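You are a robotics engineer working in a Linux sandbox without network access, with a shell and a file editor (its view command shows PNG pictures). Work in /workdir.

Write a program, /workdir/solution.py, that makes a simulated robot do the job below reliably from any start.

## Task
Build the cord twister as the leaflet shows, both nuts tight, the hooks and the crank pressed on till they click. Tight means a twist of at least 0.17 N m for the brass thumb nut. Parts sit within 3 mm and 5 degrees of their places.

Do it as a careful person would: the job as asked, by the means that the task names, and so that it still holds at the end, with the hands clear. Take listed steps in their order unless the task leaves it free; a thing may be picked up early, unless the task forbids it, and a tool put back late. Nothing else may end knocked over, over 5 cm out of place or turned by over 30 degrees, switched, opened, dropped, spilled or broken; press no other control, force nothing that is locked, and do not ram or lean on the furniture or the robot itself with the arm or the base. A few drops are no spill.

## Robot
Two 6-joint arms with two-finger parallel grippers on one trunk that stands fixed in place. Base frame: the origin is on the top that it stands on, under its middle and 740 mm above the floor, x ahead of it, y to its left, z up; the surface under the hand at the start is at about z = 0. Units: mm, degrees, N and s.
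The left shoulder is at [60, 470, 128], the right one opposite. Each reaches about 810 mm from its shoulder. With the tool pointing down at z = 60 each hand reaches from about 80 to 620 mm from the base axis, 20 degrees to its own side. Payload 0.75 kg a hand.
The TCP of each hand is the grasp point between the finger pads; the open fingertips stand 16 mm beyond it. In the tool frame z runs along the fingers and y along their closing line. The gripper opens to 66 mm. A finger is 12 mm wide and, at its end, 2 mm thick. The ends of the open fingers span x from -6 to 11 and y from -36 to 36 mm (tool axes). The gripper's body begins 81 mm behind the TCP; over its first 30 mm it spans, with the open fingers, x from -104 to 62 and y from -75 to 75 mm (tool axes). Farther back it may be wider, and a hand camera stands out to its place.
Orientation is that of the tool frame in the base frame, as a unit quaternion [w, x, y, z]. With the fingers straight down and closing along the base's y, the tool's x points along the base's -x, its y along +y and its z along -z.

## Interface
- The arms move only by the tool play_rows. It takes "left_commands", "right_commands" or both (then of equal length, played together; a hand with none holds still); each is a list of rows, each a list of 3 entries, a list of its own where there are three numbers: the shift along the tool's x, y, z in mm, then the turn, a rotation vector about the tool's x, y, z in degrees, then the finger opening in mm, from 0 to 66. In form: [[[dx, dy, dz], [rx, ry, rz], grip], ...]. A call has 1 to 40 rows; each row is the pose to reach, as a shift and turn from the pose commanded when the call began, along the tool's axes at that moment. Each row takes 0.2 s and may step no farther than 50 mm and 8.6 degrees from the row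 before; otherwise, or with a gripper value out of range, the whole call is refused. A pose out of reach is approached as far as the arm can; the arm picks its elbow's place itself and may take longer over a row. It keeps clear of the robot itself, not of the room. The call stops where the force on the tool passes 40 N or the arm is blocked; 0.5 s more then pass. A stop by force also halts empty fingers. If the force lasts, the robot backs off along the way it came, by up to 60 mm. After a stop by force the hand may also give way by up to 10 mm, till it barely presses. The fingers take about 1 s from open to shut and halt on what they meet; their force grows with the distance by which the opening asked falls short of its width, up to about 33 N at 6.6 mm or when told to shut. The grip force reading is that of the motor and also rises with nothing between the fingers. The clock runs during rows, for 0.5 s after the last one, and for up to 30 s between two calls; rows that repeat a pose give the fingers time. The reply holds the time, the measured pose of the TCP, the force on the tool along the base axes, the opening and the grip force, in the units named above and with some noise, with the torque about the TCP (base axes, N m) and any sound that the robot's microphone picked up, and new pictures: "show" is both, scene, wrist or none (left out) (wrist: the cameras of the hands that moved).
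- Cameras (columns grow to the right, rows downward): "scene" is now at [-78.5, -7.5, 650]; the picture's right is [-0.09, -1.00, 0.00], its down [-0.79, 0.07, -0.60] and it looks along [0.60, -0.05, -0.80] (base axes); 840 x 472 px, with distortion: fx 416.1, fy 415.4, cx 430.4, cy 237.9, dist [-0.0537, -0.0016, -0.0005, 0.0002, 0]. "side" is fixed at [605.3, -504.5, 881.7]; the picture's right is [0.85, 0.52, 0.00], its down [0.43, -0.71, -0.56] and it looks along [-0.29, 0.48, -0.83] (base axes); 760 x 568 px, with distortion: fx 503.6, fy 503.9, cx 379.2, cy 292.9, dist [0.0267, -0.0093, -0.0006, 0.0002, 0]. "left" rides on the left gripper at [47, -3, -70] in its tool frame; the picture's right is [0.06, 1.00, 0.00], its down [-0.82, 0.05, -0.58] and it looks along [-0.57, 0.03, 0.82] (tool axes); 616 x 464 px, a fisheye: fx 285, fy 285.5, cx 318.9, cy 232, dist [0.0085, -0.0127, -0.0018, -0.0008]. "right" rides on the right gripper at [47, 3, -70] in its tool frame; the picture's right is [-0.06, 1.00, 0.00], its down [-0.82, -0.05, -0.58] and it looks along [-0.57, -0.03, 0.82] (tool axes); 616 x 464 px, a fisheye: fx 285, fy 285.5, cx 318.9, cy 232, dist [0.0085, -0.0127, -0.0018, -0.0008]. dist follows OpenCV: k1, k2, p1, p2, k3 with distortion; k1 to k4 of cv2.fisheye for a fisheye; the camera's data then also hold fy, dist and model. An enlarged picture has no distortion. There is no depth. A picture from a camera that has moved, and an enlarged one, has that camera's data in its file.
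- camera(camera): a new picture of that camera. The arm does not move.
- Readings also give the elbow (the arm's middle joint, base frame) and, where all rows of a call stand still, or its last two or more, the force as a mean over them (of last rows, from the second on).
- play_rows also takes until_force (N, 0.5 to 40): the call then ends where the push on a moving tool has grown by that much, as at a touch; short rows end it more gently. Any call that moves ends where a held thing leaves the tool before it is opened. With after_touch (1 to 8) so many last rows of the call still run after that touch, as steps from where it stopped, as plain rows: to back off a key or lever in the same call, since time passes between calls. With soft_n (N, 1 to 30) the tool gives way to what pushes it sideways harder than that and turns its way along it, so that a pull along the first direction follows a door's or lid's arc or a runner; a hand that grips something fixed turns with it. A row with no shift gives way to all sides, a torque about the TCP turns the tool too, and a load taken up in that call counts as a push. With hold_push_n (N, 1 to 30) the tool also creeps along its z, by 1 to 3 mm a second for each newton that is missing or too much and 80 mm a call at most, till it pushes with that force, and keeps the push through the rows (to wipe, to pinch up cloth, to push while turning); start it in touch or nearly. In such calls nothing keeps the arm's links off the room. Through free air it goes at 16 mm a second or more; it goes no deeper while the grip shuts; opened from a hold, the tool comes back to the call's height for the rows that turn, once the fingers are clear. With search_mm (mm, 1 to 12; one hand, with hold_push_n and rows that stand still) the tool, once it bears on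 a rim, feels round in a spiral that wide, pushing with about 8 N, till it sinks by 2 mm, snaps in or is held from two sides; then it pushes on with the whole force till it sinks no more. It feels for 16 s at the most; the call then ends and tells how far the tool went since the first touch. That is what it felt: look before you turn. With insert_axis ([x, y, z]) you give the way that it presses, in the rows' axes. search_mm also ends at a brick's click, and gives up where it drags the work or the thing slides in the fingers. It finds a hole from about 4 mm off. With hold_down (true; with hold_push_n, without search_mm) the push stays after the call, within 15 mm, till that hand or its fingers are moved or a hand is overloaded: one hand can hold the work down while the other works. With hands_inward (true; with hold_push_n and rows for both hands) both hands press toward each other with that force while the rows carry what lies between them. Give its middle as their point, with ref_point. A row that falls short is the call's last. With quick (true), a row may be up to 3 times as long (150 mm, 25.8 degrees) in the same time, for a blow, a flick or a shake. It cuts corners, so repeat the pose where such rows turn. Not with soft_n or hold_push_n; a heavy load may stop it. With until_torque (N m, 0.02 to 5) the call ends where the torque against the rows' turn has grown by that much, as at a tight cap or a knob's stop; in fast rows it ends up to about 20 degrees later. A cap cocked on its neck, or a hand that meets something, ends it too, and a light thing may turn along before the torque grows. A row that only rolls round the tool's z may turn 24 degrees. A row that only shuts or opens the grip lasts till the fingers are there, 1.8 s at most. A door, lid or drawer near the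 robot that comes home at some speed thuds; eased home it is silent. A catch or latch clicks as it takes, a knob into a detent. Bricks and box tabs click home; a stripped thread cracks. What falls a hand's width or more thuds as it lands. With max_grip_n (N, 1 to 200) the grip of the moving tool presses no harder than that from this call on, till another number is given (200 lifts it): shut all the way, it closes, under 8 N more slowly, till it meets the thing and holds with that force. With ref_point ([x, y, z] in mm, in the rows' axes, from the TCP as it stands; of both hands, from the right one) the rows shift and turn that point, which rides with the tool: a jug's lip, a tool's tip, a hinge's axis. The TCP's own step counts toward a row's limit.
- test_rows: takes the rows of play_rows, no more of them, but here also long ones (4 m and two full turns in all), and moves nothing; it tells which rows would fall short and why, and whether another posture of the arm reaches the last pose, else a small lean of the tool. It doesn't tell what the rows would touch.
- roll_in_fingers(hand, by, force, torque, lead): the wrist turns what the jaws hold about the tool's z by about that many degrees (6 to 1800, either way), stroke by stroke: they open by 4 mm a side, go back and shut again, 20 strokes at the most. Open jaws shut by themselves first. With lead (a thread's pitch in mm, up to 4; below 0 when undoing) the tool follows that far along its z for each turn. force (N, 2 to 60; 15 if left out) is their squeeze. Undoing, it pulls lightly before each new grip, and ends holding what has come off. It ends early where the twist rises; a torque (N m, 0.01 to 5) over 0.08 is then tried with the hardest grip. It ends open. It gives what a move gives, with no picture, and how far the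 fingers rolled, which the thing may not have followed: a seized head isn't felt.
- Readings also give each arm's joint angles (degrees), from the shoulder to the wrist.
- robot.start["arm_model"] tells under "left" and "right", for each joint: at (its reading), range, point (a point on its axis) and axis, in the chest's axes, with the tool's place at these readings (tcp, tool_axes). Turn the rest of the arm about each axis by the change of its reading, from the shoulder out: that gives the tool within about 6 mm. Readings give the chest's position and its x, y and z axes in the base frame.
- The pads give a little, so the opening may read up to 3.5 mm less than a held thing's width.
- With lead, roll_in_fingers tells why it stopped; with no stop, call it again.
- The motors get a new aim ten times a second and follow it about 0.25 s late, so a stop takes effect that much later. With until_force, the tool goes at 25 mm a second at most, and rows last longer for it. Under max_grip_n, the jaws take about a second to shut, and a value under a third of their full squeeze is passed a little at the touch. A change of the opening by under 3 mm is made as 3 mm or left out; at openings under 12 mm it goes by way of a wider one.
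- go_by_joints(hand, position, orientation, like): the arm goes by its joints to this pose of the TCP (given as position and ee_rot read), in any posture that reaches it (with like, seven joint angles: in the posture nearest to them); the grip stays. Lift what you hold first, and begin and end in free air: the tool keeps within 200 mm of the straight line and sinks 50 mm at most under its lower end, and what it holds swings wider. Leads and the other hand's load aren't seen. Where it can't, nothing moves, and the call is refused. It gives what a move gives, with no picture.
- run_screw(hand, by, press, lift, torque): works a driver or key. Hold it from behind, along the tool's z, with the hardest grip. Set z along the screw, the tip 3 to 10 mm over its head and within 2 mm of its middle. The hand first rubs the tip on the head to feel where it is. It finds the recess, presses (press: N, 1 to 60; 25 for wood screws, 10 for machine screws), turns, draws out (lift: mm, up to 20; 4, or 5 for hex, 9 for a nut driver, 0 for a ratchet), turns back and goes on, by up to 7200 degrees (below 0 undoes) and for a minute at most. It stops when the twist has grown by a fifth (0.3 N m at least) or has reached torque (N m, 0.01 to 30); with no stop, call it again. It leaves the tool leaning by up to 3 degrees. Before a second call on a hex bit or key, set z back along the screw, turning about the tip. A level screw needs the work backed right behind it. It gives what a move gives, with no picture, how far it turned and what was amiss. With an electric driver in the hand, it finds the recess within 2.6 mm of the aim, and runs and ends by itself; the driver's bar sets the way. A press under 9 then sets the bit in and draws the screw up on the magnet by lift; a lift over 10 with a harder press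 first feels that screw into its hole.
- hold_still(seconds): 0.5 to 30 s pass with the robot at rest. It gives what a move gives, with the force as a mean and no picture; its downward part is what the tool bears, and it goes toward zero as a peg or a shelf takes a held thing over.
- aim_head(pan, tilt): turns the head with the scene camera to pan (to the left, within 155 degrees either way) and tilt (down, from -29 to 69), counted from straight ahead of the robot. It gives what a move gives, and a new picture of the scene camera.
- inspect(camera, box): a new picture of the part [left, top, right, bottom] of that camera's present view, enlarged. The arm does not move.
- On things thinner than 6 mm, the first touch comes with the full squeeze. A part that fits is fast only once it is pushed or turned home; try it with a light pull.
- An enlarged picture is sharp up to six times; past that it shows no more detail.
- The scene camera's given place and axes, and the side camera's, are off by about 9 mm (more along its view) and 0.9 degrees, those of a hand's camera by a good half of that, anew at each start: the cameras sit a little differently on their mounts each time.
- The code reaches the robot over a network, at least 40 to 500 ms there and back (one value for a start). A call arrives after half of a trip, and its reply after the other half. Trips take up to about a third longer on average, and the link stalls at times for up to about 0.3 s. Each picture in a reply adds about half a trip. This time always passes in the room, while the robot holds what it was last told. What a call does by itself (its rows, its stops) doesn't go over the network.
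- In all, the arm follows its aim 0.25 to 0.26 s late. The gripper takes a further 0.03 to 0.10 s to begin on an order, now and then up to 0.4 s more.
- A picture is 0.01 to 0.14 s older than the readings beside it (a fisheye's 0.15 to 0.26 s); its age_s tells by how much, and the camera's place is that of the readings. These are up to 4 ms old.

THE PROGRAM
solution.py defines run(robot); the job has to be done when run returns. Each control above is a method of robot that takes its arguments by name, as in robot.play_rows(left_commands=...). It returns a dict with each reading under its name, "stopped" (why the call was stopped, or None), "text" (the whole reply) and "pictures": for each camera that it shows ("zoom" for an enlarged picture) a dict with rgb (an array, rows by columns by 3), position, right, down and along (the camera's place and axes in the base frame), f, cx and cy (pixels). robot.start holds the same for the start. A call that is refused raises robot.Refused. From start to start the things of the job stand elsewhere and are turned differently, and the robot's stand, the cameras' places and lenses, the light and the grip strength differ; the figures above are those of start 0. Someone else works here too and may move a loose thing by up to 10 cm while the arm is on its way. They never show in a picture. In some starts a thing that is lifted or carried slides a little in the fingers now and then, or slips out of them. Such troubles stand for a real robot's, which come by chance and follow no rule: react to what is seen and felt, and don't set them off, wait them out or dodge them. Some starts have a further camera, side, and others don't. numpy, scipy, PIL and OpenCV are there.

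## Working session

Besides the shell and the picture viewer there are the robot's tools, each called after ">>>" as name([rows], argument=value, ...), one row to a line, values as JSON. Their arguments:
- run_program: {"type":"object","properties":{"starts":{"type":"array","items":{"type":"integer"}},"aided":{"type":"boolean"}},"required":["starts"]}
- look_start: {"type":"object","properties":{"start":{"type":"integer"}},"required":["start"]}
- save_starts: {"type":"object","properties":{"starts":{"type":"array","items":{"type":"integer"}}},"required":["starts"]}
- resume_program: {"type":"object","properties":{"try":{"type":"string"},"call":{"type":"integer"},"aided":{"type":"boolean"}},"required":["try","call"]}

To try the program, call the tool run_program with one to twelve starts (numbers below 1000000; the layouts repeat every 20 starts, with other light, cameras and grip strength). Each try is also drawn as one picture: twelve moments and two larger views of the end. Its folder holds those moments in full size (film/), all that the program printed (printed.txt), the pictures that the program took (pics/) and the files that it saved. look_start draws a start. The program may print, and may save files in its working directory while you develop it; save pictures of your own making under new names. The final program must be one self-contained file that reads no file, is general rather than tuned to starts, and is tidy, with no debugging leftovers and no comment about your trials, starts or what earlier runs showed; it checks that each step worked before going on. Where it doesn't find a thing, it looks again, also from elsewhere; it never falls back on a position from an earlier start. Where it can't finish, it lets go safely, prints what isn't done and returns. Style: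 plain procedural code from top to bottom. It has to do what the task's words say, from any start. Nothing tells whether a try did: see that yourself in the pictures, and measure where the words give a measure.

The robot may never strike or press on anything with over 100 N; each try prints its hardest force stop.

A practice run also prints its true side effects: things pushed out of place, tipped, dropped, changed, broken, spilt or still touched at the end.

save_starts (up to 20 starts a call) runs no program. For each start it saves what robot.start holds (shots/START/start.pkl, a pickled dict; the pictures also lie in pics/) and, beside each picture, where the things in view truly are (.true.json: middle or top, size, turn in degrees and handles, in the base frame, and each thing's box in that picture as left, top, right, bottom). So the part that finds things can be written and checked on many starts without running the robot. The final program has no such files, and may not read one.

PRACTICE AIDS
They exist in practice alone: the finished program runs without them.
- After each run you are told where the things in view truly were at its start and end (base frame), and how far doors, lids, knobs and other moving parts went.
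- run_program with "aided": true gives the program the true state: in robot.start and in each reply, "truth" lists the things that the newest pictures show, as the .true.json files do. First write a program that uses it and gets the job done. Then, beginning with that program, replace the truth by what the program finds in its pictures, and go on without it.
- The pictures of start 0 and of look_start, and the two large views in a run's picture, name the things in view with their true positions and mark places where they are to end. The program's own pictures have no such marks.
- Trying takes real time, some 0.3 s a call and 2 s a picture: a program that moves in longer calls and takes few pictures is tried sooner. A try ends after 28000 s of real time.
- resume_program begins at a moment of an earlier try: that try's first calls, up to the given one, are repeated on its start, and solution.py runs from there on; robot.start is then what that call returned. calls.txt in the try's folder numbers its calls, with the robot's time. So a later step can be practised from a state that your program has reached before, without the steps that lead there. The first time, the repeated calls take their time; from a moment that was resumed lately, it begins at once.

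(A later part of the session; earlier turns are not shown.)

>>> run_program(starts=[1000,1021,1042,1063,1084,1105,1126,1147,1168,1189])

```text
start 1000: the program ran to its end; ended at 1881 s after 949 calls; force stops 0; side effects: none; picture: runs/039_start1000/film.png
truly, at the start (base frame, mm): cord twister bed middle [339.0, -14.0, 26.0], turned -25.0 degrees; plain white gear middle [384.0, 183.0, 12.0], turned -176.0 degrees; plain white gear middle [309.0, 225.0, 12.0], turned 8.0 degrees; orange hook gear middle [427.0, 367.0, 23.0], turned -110.0 degrees; orange hook gear middle [442.0, 144.0, 20.0], turned -16.0 degrees; orange hook gear middle [413.0, 285.0, 23.0], turned -134.0 degrees; large black gear middle [304.0, 360.0, 23.0], turned 26.0 degrees; cover plate middle [333.0, -371.0, 17.0], turned -5.0 degrees; brass thumb nut middle [410.0, -314.0, 13.0], turned 80.0 degrees; brass thumb nut middle [330.0, -268.0, 13.0], turned -156.0 degrees; red hook middle [306.0, -214.0, 14.0], turned -167.0 degrees; red hook middle [415.0, -196.0, 14.0], turned 34.0 degrees; red hook middle [381.0, -264.0, 14.0], turned 108.0 degrees; black crank middle [229.0, -248.0, 14.0], turned 91.0 degrees; parts board middle [361.0, 279.0, 7.0], turned -91.0 degrees; leaflet middle [617.0, -117.0, 133.0], turned -87.0 degrees
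truly, at the end (base frame, mm): cord twister bed middle [338.0, -14.0, 26.0], turned -27.0 degrees; plain white gear middle [352.0, -21.0, 24.0], turned -158.0 degrees; plain white gear middle [298.0, 7.0, 24.0], turned 20.0 degrees; orange hook gear middle [325.0, -7.0, 35.0], turned -123.0 degrees; orange hook gear middle [296.0, 37.0, 35.0], turned 3.0 degrees; orange hook gear middle [272.0, -9.0, 35.0], turned 123.0 degrees; large black gear middle [386.0, -38.0, 35.0], turned -9.0 degrees; cover plate middle [340.0, -16.0, 34.0], turned -28.0 degrees; brass thumb nut middle [439.0, -66.0, 44.0], turned 21.0 degrees; brass thumb nut middle [244.0, 35.0, 44.0], turned 178.0 degrees; red hook middle [272.0, -9.0, 60.0], turned 29.0 degrees; red hook middle [325.0, -7.0, 60.0], turned 176.0 degrees; red hook middle [296.0, 37.0, 60.0], turned -108.0 degrees; black crank middle [375.0, -48.0, 60.0], turned -136.0 degrees; yellow t-shirt middle [362.0, 591.0, 32.0], its own corners (two of the hem, then the upper outer ends) [[441.0, 596.0, 1.0], [369.0, 587.0, 1.0], [312.0, 689.0, 1.0], [417.0, 514.0, 1.0]], the middle of its top edge [278.0, 614.0, 5.0], 20% lying open; parts board middle [339.0, -302.0, 10.0], turned -95.0 degrees
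The cord twister is built.

start 1021: the program ran to its end; ended at 2109 s after 1082 calls; force stops 0; side effects: none; picture: runs/039_start1021/film.png
truly, at the start (base frame, mm): cord twister bed middle [376.0, 97.0, 26.0], turned -90.0 degrees; plain white gear middle [338.0, 393.0, 12.0], turned -58.0 degrees; plain white gear middle [413.0, 354.0, 12.0], turned -169.0 degrees; orange hook gear middle [476.0, 486.0, 23.0], turned 94.0 degrees; orange hook gear middle [412.0, 473.0, 23.0], turned 140.0 degrees; orange hook gear middle [345.0, 474.0, 23.0], turned 41.0 degrees; large black gear middle [303.0, 313.0, 23.0], turned 165.0 degrees; cover plate middle [365.0, -285.0, 17.0], turned 0.0 degrees; brass thumb nut middle [377.0, -207.0, 13.0], turned -23.0 degrees; brass thumb nut middle [331.0, -128.0, 13.0], turned -99.0 degrees; red hook middle [432.0, -89.0, 8.0], turned -51.0 degrees; red hook middle [371.0, -141.0, 14.0], turned 88.0 degrees; red hook middle [366.0, -83.0, 8.0], turned 92.0 degrees; black crank middle [287.0, -85.0, 11.0], turned -29.0 degrees; parts board middle [365.0, -215.0, 10.0], turned -90.0 degrees; parts board middle [365.0, 375.0, 7.0], turned -90.0 degrees
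truly, at the end (base frame, mm): cord twister bed middle [370.0, 96.0, 26.0], turned -91.0 degrees; plain white gear middle [371.0, 141.0, 24.0], turned -137.0 degrees; plain white gear middle [370.0, 80.0, 24.0], turned -166.0 degrees; orange hook gear middle [370.0, 110.0, 35.0], turned 29.0 degrees; orange hook gear middle [398.0, 155.0, 35.0], turned 152.0 degrees; orange hook gear middle [345.0, 157.0, 35.0], turned -1.0 degrees; large black gear middle [369.0, 42.0, 35.0], turned 146.0 degrees; cover plate middle [371.0, 93.0, 34.0], turned -92.0 degrees; brass thumb nut middle [373.0, 202.0, 44.0], turned 3.0 degrees; brass thumb nut middle [367.0, -18.0, 44.0], turned -100.0 degrees; red hook middle [345.0, 157.0, 60.0], turned 133.0 degrees; red hook middle [398.0, 155.0, 60.0], turned 149.0 degrees; red hook middle [370.0, 110.0, 60.0], turned 131.0 degrees; black crank middle [357.0, 34.0, 60.0], turned -148.0 degrees; parts board middle [365.0, 375.0, 7.0], turned -90.0 degrees; yellow t-shirt middle [362.0, 691.0, 32.0], its own corners (two of the hem, then the upper outer ends) [[441.0, 695.0, 1.0], [369.0, 687.0, 1.0], [313.0, 789.0, 1.0], [417.0, 614.0, 1.0]], the middle of its top edge [278.0, 714.0, 5.0], 20% lying open
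The cord twister is built.

start 1042: the program ran to its end; ended at 1966 s after 1009 calls; force stops 0; side effects: none; picture: runs/039_start1042/film.png
truly, at the start (base frame, mm): cord twister bed middle [275.0, 29.0, 26.0], turned -105.0 degrees; plain white gear middle [433.0, 313.0, 12.0], turned -53.0 degrees; plain white gear middle [266.0, 234.0, 12.0], turned 75.0 degrees; orange hook gear middle [316.0, 326.0, 23.0], turned -140.0 degrees; orange hook gear middle [411.0, 207.0, 23.0], turned -170.0 degrees; orange hook gear middle [375.0, 343.0, 23.0], turned -101.0 degrees; large black gear middle [255.0, 398.0, 23.0], turned 27.0 degrees; cover plate middle [301.0, -343.0, 17.0], turned -2.0 degrees; brass thumb nut middle [297.0, -266.0, 13.0], turned -108.0 degrees; brass thumb nut middle [354.0, -149.0, 11.0], turned -175.0 degrees; red hook middle [459.0, -203.0, 8.0], turned -168.0 degrees; red hook middle [420.0, -272.0, 14.0], turned 7.0 degrees; red hook middle [284.0, -178.0, 14.0], turned 45.0 degrees; black crank middle [179.0, -199.0, 16.0], turned 147.0 degrees; leaflet middle [579.0, 15.0, 133.0], turned -91.0 degrees; parts board middle [303.0, -273.0, 10.0], turned -92.0 degrees
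truly, at the end (base frame, mm): cord twister bed middle [269.0, 30.0, 26.0], turned -105.0 degrees; plain white gear middle [265.0, 14.0, 24.0], turned 2.0 degrees; plain white gear middle [281.0, 73.0, 24.0], turned 30.0 degrees; orange hook gear middle [273.0, 44.0, 35.0], turned 166.0 degrees; orange hook gear middle [260.0, 95.0, 35.0], turned -165.0 degrees; orange hook gear middle [311.0, 81.0, 35.0], turned -78.0 degrees; large black gear middle [255.0, -22.0, 35.0], turned -28.0 degrees; cover plate middle [270.0, 27.0, 34.0], turned -105.0 degrees; brass thumb nut middle [239.0, -80.0, 44.0], turned -137.0 degrees; brass thumb nut middle [297.0, 132.0, 44.0], turned -146.0 degrees; red hook middle [260.0, 95.0, 60.0], turned 144.0 degrees; red hook middle [311.0, 81.0, 60.0], turned 172.0 degrees; red hook middle [273.0, 44.0, 60.0], turned -138.0 degrees; black crank middle [263.0, -34.0, 60.0], turned -59.0 degrees; parts board middle [314.0, 326.0, 7.0], turned -90.0 degrees; parts board middle [304.0, -273.0, 10.0], turned -92.0 degrees
The cord twister is built.

start 1063: the program ran to its end; ended at 2101 s after 1070 calls; force stops 0; side effects: none; picture: runs/039_start1063/film.png
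truly, at the start (base frame, mm): cord twister bed middle [280.0, 12.0, 26.0], turned -30.0 degrees; plain white gear middle [470.0, 403.0, 6.0], turned -123.0 degrees; plain white gear middle [427.0, 244.0, 12.0], turned -164.0 degrees; orange hook gear middle [347.0, 274.0, 23.0], turned 45.0 degrees; orange hook gear middle [378.0, 178.0, 23.0], turned -148.0 degrees; orange hook gear middle [256.0, 212.0, 23.0], turned -139.0 degrees; large black gear middle [370.0, 367.0, 23.0], turned 70.0 degrees; cover plate middle [315.0, -385.0, 17.0], turned 0.0 degrees; brass thumb nut middle [369.0, -186.0, 10.0], turned -7.0 degrees; brass thumb nut middle [303.0, -284.0, 13.0], turned 130.0 degrees; red hook middle [413.0, -294.0, 14.0], turned -26.0 degrees; red hook middle [271.0, -205.0, 14.0], turned -157.0 degrees; red hook middle [432.0, -203.0, 14.0], turned 105.0 degrees; black crank middle [107.0, -190.0, 8.0], turned -90.0 degrees; parts board middle [316.0, 267.0, 7.0], turned -90.0 degrees; leaflet middle [578.0, -54.0, 133.0], turned -89.0 degrees
truly, at the end (base frame, mm): cord twister bed middle [280.0, 13.0, 26.0], turned -33.0 degrees; plain white gear middle [293.0, 5.0, 24.0], turned -167.0 degrees; orange hook gear middle [215.0, 24.0, 35.0], turned -64.0 degrees; orange hook gear middle [243.0, 68.0, 35.0], turned -180.0 degrees; orange hook gear middle [268.0, 22.0, 35.0], turned -124.0 degrees; large black gear middle [325.0, -15.0, 35.0], turned 27.0 degrees; cover plate middle [283.0, 12.0, 34.0], turned -33.0 degrees; brass thumb nut middle [376.0, -48.0, 44.0], turned -62.0 degrees; brass thumb nut middle [191.0, 71.0, 44.0], turned 104.0 degrees; red hook middle [215.0, 24.0, 60.0], turned 24.0 degrees; red hook middle [268.0, 22.0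, 60.0], turned -96.0 degrees; red hook middle [243.0, 68.0, 60.0], turned -104.0 degrees; black crank middle [317.0, -27.0, 60.0], turned -124.0 degrees; yellow t-shirt middle [312.0, 591.0, 32.0], its own corners (two of the hem, then the upper outer ends) [[391.0, 595.0, 1.0], [319.0, 587.0, 1.0], [262.0, 689.0, 1.0], [367.0, 514.0, 1.0]], the middle of its top edge [228.0, 614.0, 5.0], 20% lying open; parts board middle [315.0, -315.0, 10.0], turned -90.0 degrees; parts board middle [316.0, 267.0, 7.0], turned -90.0 degrees
The cord twister is built.

start 1084: the program ran to its end; ended at 2198 s after 1031 calls; force stops 0; side effects: none; picture: runs/039_start1084/film.png
truly, at the start (base frame, mm): cord twister bed middle [316.0, 38.0, 26.0], turned 172.0 degrees; plain white gear middle [382.0, 186.0, 12.0], turned -95.0 degrees; plain white gear middle [332.0, 211.0, 12.0], turned -7.0 degrees; orange hook gear middle [345.0, 403.0, 21.0], turned -89.0 degrees; orange hook gear middle [434.0, 187.0, 23.0], turned -164.0 degrees; orange hook gear middle [519.0, 410.0, 17.0], turned 89.0 degrees; large black gear middle [333.0, 287.0, 23.0], turned -30.0 degrees; cover plate middle [365.0, -385.0, 17.0], turned 0.0 degrees; brass thumb nut middle [460.0, -290.0, 13.0], turned -90.0 degrees; brass thumb nut middle [463.0, -181.0, 7.0], turned -155.0 degrees; red hook middle [316.0, -307.0, 14.0], turned 76.0 degrees; red hook middle [417.0, -313.0, 14.0], turned 93.0 degrees; red hook middle [373.0, -288.0, 14.0], turned -61.0 degrees; black crank middle [176.0, -225.0, 8.0], turned -157.0 degrees; parts board middle [365.0, 275.0, 7.0], turned -90.0 degrees; leaflet middle [627.0, 78.0, 133.0], turned -91.0 degrees
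truly, at the end (base frame, mm): cord twister bed middle [315.0, 45.0, 26.0], turned 173.0 degrees; plain white gear middle [299.0, 46.0, 24.0], turned -82.0 degrees; plain white gear middle [360.0, 39.0, 24.0], turned 6.0 degrees; orange hook gear middle [378.0, 63.0, 35.0], turned -128.0 degrees; orange hook gear middle [372.0, 11.0, 35.0], turned -157.0 degrees; orange hook gear middle [329.0, 43.0, 35.0], turned 53.0 degrees; large black gear middle [262.0, 51.0, 35.0], turned -67.0 degrees; cover plate middle [312.0, 46.0, 34.0], turned 173.0 degrees; brass thumb nut middle [420.0, 32.0, 44.0], turned 155.0 degrees; brass thumb nut middle [202.0, 58.0, 44.0], turned 178.0 degrees; red hook middle [378.0, 63.0, 60.0], turned 152.0 degrees; red hook middle [372.0, 11.0, 60.0], turned -76.0 degrees; red hook middle [329.0, 43.0, 60.0], turned -106.0 degrees; black crank middle [274.0, 45.0, 60.0], turned -26.0 degrees; yellow t-shirt middle [362.0, 591.0, 32.0], its own corners (two of the hem, then the upper outer ends) [[441.0, 596.0, 1.0], [369.0, 587.0, 1.0], [312.0, 689.0, 1.0], [417.0, 514.0, 1.0]], the middle of its top edge [278.0, 614.0, 5.0], 20% lying open; parts board middle [365.0, -315.0, 10.0], turned -90.0 degrees
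The cord twister is built.

start 1105: the program ran to its end; ended at 2372 s after 1191 calls; force stops 0; side effects: none; picture: runs/039_start1105/film.png
truly, at the start (base frame, mm): cord twister bed middle [328.0, -32.0, 26.0], turned 42.0 degrees; plain white gear middle [428.0, 287.0, 12.0], turned -32.0 degrees; plain white gear middle [354.0, 148.0, 10.0], turned -59.0 degrees; orange hook gear middle [468.0, 405.0, 21.0], turned -124.0 degrees; orange hook gear middle [420.0, 192.0, 23.0], turned 116.0 degrees; orange hook gear middle [311.0, 272.0, 23.0], turned -89.0 degrees; large black gear middle [380.0, 387.0, 23.0], turned -75.0 degrees; cover plate middle [344.0, -400.0, 17.0], turned -5.0 degrees; brass thumb nut middle [518.0, -311.0, 7.0], turned -156.0 degrees; brass thumb nut middle [342.0, -291.0, 13.0], turned 170.0 degrees; red hook middle [386.0, -301.0, 14.0], turned 114.0 degrees; red hook middle [310.0, -218.0, 14.0], turned 6.0 degrees; red hook middle [435.0, -317.0, 14.0], turned 101.0 degrees; black crank middle [242.0, -305.0, 14.0], turned -4.0 degrees; parts board middle [365.0, 275.0, 7.0], turned -90.0 degrees; parts board middle [350.0, -330.0, 10.0], turned -95.0 degrees
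truly, at the end (base frame, mm): cord twister bed middle [328.0, -34.0, 26.0], turned 44.0 degrees; plain white gear middle [339.0, -23.0, 24.0], turned -98.0 degrees; orange hook gear middle [302.0, -95.0, 35.0], turned 73.0 degrees; orange hook gear middle [266.0, -57.0, 35.0], turned 134.0 degrees; orange hook gear middle [317.0, -44.0, 35.0], turned 166.0 degrees; large black gear middle [366.0, 3.0, 35.0], turned -111.0 degrees; cover plate middle [330.0, -33.0, 34.0], turned 44.0 degrees; brass thumb nut middle [410.0, 45.0, 44.0], turned -160.0 degrees; brass thumb nut middle [251.0, -108.0, 44.0], turned 128.0 degrees; red hook middle [302.0, -95.0, 60.0], turned -140.0 degrees; red hook middle [317.0, -44.0, 60.0], turned -123.0 degrees; red hook middle [266.0, -57.0, 60.0], turned 170.0 degrees; black crank middle [357.0, -8.0, 60.0], turned -131.0 degrees; yellow t-shirt middle [362.0, 591.0, 32.0], its own corners (two of the hem, then the upper outer ends) [[441.0, 595.0, 1.0], [369.0, 587.0, 1.0], [313.0, 689.0, 1.0], [417.0, 514.0, 1.0]], the middle of its top edge [278.0, 614.0, 5.0], 20% lying open; parts board middle [354.0, -329.0, 10.0], turned -95.0 degrees; parts board middle [365.0, 275.0, 7.0], turned -90.0 degrees
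The cord twister is built.

start 1126: the program ran to its end; ended at 2076 s after 1104 calls; force stops 0; side effects: none; picture: runs/039_start1126/film.png
truly, at the start (base frame, mm): cord twister bed middle [313.0, 45.0, 26.0], turned -158.0 degrees; plain white gear middle [418.0, 310.0, 12.0], turned 147.0 degrees; plain white gear middle [383.0, 230.0, 12.0], turned -144.0 degrees; orange hook gear middle [304.0, 304.0, 23.0], turned 132.0 degrees; orange hook gear middle [443.0, 230.0, 23.0], turned -92.0 degrees; orange hook gear middle [465.0, 378.0, 23.0], turned 37.0 degrees; large black gear middle [301.0, 410.0, 23.0], turned -63.0 degrees; cover plate middle [352.0, -342.0, 17.0], turned 0.0 degrees; brass thumb nut middle [323.0, -272.0, 13.0], turned 171.0 degrees; brass thumb nut middle [503.0, -221.0, 9.0], turned -95.0 degrees; red hook middle [445.0, -150.0, 8.0], turned 15.0 degrees; red hook middle [433.0, -196.0, 14.0], turned -30.0 degrees; red hook middle [514.0, -291.0, 8.0], turned -46.0 degrees; black crank middle [225.0, -221.0, 16.0], turned -135.0 degrees; parts board middle [360.0, 308.0, 7.0], turned -92.0 degrees; parts board middle [352.0, -272.0, 10.0], turned -90.0 degrees
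truly, at the end (base frame, mm): cord twister bed middle [311.0, 49.0, 26.0], turned -158.0 degrees; plain white gear middle [353.0, 66.0, 24.0], turned 157.0 degrees; plain white gear middle [297.0, 43.0, 24.0], turned -144.0 degrees; orange hook gear middle [325.0, 55.0, 35.0], turned 171.0 degrees; orange hook gear middle [357.0, 96.0, 35.0], turned -98.0 degrees; orange hook gear middle [377.0, 47.0, 35.0], turned -7.0 degrees; large black gear middle [261.0, 29.0, 35.0], turned -117.0 degrees; cover plate middle [308.0, 49.0, 34.0], turned -158.0 degrees; brass thumb nut middle [410.0, 89.0, 44.0], turned 156.0 degrees; brass thumb nut middle [205.0, 6.0, 44.0], turned 52.0 degrees; red hook middle [325.0, 55.0, 60.0], turned 87.0 degrees; red hook middle [357.0, 96.0, 60.0], turned -180.0 degrees; red hook middle [377.0, 47.0, 60.0], turned -166.0 degrees; black crank middle [260.0, 15.0, 60.0], turned -95.0 degrees; parts board middle [359.0, 308.0, 7.0], turned -92.0 degrees; yellow t-shirt middle [362.0, 641.0, 32.0], its own corners (two of the hem, then the upper outer ends) [[441.0, 646.0, 1.0], [369.0, 637.0, 1.0], [312.0, 739.0, 1.0], [417.0, 564.0, 1.0]], the middle of its top edge [278.0, 664.0, 5.0], 20% lying open
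The cord twister is built.

start 1147: the program ran to its end; ended at 2240 s after 970 calls; force stops 0; side effects: none; picture: runs/039_start1147/film.png
truly, at the start (base frame, mm): cord twister bed middle [290.0, -37.0, 26.0], turned -18.0 degrees; plain white gear middle [400.0, 275.0, 12.0], turned -90.0 degrees; plain white gear middle [265.0, 149.0, 10.0], turned -110.0 degrees; orange hook gear middle [250.0, 386.0, 23.0], turned 153.0 degrees; orange hook gear middle [438.0, 412.0, 20.0], turned 22.0 degrees; orange hook gear middle [257.0, 255.0, 23.0], turned 55.0 degrees; large black gear middle [365.0, 151.0, 22.0], turned -21.0 degrees; cover plate middle [315.0, -385.0, 17.0], turned 0.0 degrees; brass thumb nut middle [410.0, -213.0, 13.0], turned 114.0 degrees; brass thumb nut middle [273.0, -200.0, 13.0], turned -45.0 degrees; red hook middle [339.0, -298.0, 14.0], turned 143.0 degrees; red hook middle [251.0, -248.0, 14.0], turned -172.0 degrees; red hook middle [353.0, -220.0, 14.0], turned 134.0 degrees; black crank middle [214.0, -309.0, 14.0], turned -112.0 degrees; parts board middle [315.0, -315.0, 10.0], turned -90.0 degrees; parts board middle [315.0, 275.0, 7.0], turned -90.0 degrees
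truly, at the end (base frame, mm): cord twister bed middle [288.0, -41.0, 26.0], turned -18.0 degrees; plain white gear middle [246.0, -27.0, 24.0], turned -103.0 degrees; plain white gear middle [304.0, -46.0, 24.0], turned -97.0 degrees; orange hook gear middle [239.0, 3.0, 35.0], turned 86.0 degrees; orange hook gear middle [223.0, -48.0, 35.0], turned -33.0 degrees; orange hook gear middle [275.0, -36.0, 35.0], turned 109.0 degrees; large black gear middle [340.0, -57.0, 35.0], turned 4.0 degrees; cover plate middle [293.0, -41.0, 34.0], turned -18.0 degrees; brass thumb nut middle [187.0, -9.0, 44.0], turned 90.0 degrees; brass thumb nut middle [397.0, -76.0, 44.0], turned -58.0 degrees; red hook middle [239.0, 3.0, 60.0], turned -115.0 degrees; red hook middle [223.0, -47.0, 60.0], turned 37.0 degrees; red hook middle [275.0, -36.0, 60.0], turned -148.0 degrees; black crank middle [350.0, -48.0, 60.0], turned 42.0 degrees; yellow t-shirt middle [312.0, 591.0, 32.0], its own corners (two of the hem, then the upper outer ends) [[391.0, 595.0, 1.0], [319.0, 587.0, 1.0], [262.0, 689.0, 1.0], [367.0, 514.0, 1.0]], the middle of its top edge [228.0, 614.0, 5.0], 20% lying open; parts board middle [315.0, -315.0, 10.0], turned -90.0 degrees
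The cord twister is built.

start 1168: the program ran to its end; ended at 1969 s after 1011 calls; force stops 0; side effects: none; picture: runs/039_start1168/film.png
truly, at the start (base frame, mm): cord twister bed middle [264.0, -11.0, 26.0], turned -17.0 degrees; plain white gear middle [418.0, 402.0, 10.0], turned 0.0 degrees; plain white gear middle [382.0, 172.0, 12.0], turned 17.0 degrees; orange hook gear middle [400.0, 350.0, 23.0], turned -90.0 degrees; orange hook gear middle [271.0, 284.0, 23.0], turned 19.0 degrees; orange hook gear middle [378.0, 282.0, 23.0], turned -30.0 degrees; large black gear middle [283.0, 349.0, 23.0], turned 18.0 degrees; cover plate middle [315.0, -385.0, 17.0], turned 0.0 degrees; brass thumb nut middle [430.0, -248.0, 13.0], turned -23.0 degrees; brass thumb nut middle [274.0, -201.0, 13.0], turned 30.0 degrees; red hook middle [300.0, -314.0, 14.0], turned -166.0 degrees; red hook middle [332.0, -194.0, 14.0], turned -31.0 degrees; red hook middle [312.0, -276.0, 14.0], turned 74.0 degrees; black crank middle [54.0, -189.0, 8.0], turned -162.0 degrees; parts board middle [315.0, 275.0, 7.0], turned -90.0 degrees; parts board middle [315.0, -315.0, 10.0], turned -90.0 degrees
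truly, at the end (base frame, mm): cord twister bed middle [262.0, -13.0, 26.0], turned -20.0 degrees; plain white gear middle [277.0, -18.0, 24.0], turned -95.0 degrees; plain white gear middle [220.0, 2.0, 24.0], turned -5.0 degrees; orange hook gear middle [197.0, -17.0, 35.0], turned -169.0 degrees; orange hook gear middle [249.0, -8.0, 35.0], turned 9.0 degrees; orange hook gear middle [215.0, 32.0, 35.0], turned -83.0 degrees; large black gear middle [313.0, -32.0, 35.0], turned -21.0 degrees; cover plate middle [267.0, -15.0, 34.0], turned -20.0 degrees; brass thumb nut middle [163.0, 24.0, 44.0], turned -33.0 degrees; brass thumb nut middle [369.0, -52.0, 44.0], turned 31.0 degrees; red hook middle [215.0, 32.0, 60.0], turned 176.0 degrees; red hook middle [197.0, -17.0, 60.0], turned -144.0 degrees; red hook middle [249.0, -8.0, 60.0], turned -117.0 degrees; black crank middle [312.0, -17.0, 60.0], turned 95.0 degrees; yellow t-shirt middle [312.0, 591.0, 32.0], its own corners (two of the hem, then the upper outer ends) [[391.0, 595.0, 1.0], [319.0, 587.0, 1.0], [263.0, 689.0, 1.0], [367.0, 514.0, 1.0]], the middle of its top edge [228.0, 614.0, 5.0], 20% lying open; parts board middle [314.0, -315.0, 10.0], turned -90.0 degrees
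The cord twister is built.

start 1189: the program ran to its end; ended at 1942 s after 1042 calls; force stops 0; side effects: none; picture: runs/039_start1189/film.png
truly, at the start (base frame, mm): cord twister bed middle [258.0, -31.0, 26.0], turned 30.0 degrees; plain white gear middle [252.0, 286.0, 12.0], turned 5.0 degrees; plain white gear middle [332.0, 189.0, 12.0], turned 39.0 degrees; orange hook gear middle [258.0, 218.0, 23.0], turned 86.0 degrees; orange hook gear middle [346.0, 273.0, 23.0], turned -164.0 degrees; orange hook gear middle [421.0, 252.0, 23.0], turned 98.0 degrees; large black gear middle [278.0, 355.0, 23.0], turned 23.0 degrees; cover plate middle [315.0, -385.0, 17.0], turned 0.0 degrees; brass thumb nut middle [436.0, -295.0, 13.0], turned -63.0 degrees; brass thumb nut middle [391.0, -277.0, 13.0], turned 29.0 degrees; red hook middle [276.0, -226.0, 14.0], turned -19.0 degrees; red hook middle [268.0, -450.0, 8.0], turned -87.0 degrees; red hook middle [365.0, -181.0, 8.0], turned 171.0 degrees; black crank middle [40.0, -223.0, 8.0], turned -100.0 degrees; parts board middle [307.0, 271.0, 7.0], turned -95.0 degrees; parts board middle [315.0, -315.0, 10.0], turned -90.0 degrees
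truly, at the end (base frame, mm): cord twister bed middle [257.0, -29.0, 26.0], turned 32.0 degrees; plain white gear middle [218.0, -53.0, 24.0], turned -43.0 degrees; plain white gear middle [270.0, -21.0, 24.0], turned 76.0 degrees; orange hook gear middle [244.0, -36.0, 35.0], turned 4.0 degrees; orange hook gear middle [219.0, -83.0, 35.0], turned 151.0 degrees; orange hook gear middle [192.0, -38.0, 35.0], turned 62.0 degrees; large black gear middle [303.0, -1.0, 35.0], turned -10.0 degrees; cover plate middle [261.0, -26.0, 34.0], turned 31.0 degrees; brass thumb nut middle [166.0, -84.0, 44.0], turned -127.0 degrees; brass thumb nut middle [354.0, 31.0, 44.0], turned -27.0 degrees; red hook middle [219.0, -83.0, 60.0], turned -86.0 degrees; red hook middle [244.0, -36.0, 60.0], turned -106.0 degrees; red hook middle [192.0, -38.0, 60.0], turned -104.0 degrees; black crank middle [299.0, -15.0, 60.0], turned -106.0 degrees; yellow t-shirt middle [312.0, 591.0, 32.0], its own corners (two of the hem, then the upper outer ends) [[391.0, 595.0, 1.0], [319.0, 587.0, 1.0], [263.0, 689.0, 1.0], [367.0, 514.0, 1.0]], the middle of its top edge [228.0, 614.0, 5.0], 20% lying open; parts board middle [314.0, -319.0, 10.0], turned -89.0 degrees
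The cord twister is built.
```

```bash
cd /workdir && cmp solution.py final_039.py && echo same && ls runs | tail -15
```

```text
same
038_start75
038_start76
038_start77
038_start78
038_start79
039_start1000
039_start1021
039_start1042
039_start1063
039_start1084
039_start1105
039_start1126
039_start1147
039_start1168
039_start1189
```

```bash
cd /workdir && for d in runs/039_*; do echo "== $d"; ls $d | head -20; cat $d/printed.txt | tail -5; wc -l $d/calls.txt; done 2>/dev/null | head -120
```

```text
== runs/039_start1000
calls.txt
film
film.png
pics
printed.txt
solution.py
The cord twister is built.
949 runs/039_start1000/calls.txt
== runs/039_start1021
calls.txt
film
film.png
pics
printed.txt
solution.py
The cord twister is built.
1082 runs/039_start1021/calls.txt
== runs/039_start1042
calls.txt
film
film.png
pics
printed.txt
solution.py
The cord twister is built.
1009 runs/039_start1042/calls.txt
== runs/039_start1063
calls.txt
film
film.png
pics
printed.txt
solution.py
The cord twister is built.
1070 runs/039_start1063/calls.txt
== runs/039_start1084
calls.txt
film
film.png
pics
printed.txt
solution.py
The cord twister is built.
1031 runs/039_start1084/calls.txt
== runs/039_start1105
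calls.txt
film
film.png
pics
printed.txt
solution.py
The cord twister is built.
1191 runs/039_start1105/calls.txt
== runs/039_start1126
calls.txt
film
film.png
pics
printed.txt
solution.py
The cord twister is built.
1104 runs/039_start1126/calls.txt
== runs/039_start1147
calls.txt
film
film.png
pics
printed.txt
solution.py
The cord twister is built.
970 runs/039_start1147/calls.txt
== runs/039_start1168
calls.txt
film
film.png
pics
printed.txt
solution.py
The cord twister is built.
1011 runs/039_start1168/calls.txt
== runs/039_start1189
calls.txt
film
film.png
pics
printed.txt
solution.py
The cord twister is built.
1042 runs/039_start1189/calls.txt
```

```bash
cd /workdir; ls runs/039_start1063/film runs/039_start1063/pics | head -40; ls runs/039_start1063/pics | wc -l; head -20 runs/039_start1063/calls.txt
```

```text
runs/039_start1063/film:
00_0s.png
01_49s.png
02_107s.png
03_186s.png
04_294s.png
05_465s.png
06_749s.png
07_928s.png
08_1150s.png
09_1422s.png
10_1755s.png
11_2101s.png

runs/039_start1063/pics:
000_left.json
000_left.png
000_right.json
000_right.png
000_scene.json
000_scene.png
000_side.json
000_side.png
006_left.json
006_left.png
010_left.json
010_left.png
014_left.json
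014_left.png
022_right.json
022_right.png
025_right.json
025_right.png
029_right.json
029_right.png
033_right.json
033_right.png
038_right.json
038_right.png
043_right.json
506
1 2.4 s play_rows
2 3.9 s play_rows
3 6.1 s play_rows
4 7.3 s hold_still
5 7.4 s camera
6 10.8 s play_rows
7 11.9 s hold_still
8 12.0 s camera
9 17.2 s play_rows
10 18.3 s hold_still
11 18.5 s camera
12 21.9 s play_rows
13 24.1 s play_rows
14 26.6 s play_rows
15 28.2 s play_rows
16 29.4 s hold_still
17 29.5 s camera
18 32.2 s play_rows
19 33.4 s hold_still
20 33.5 s camera
```

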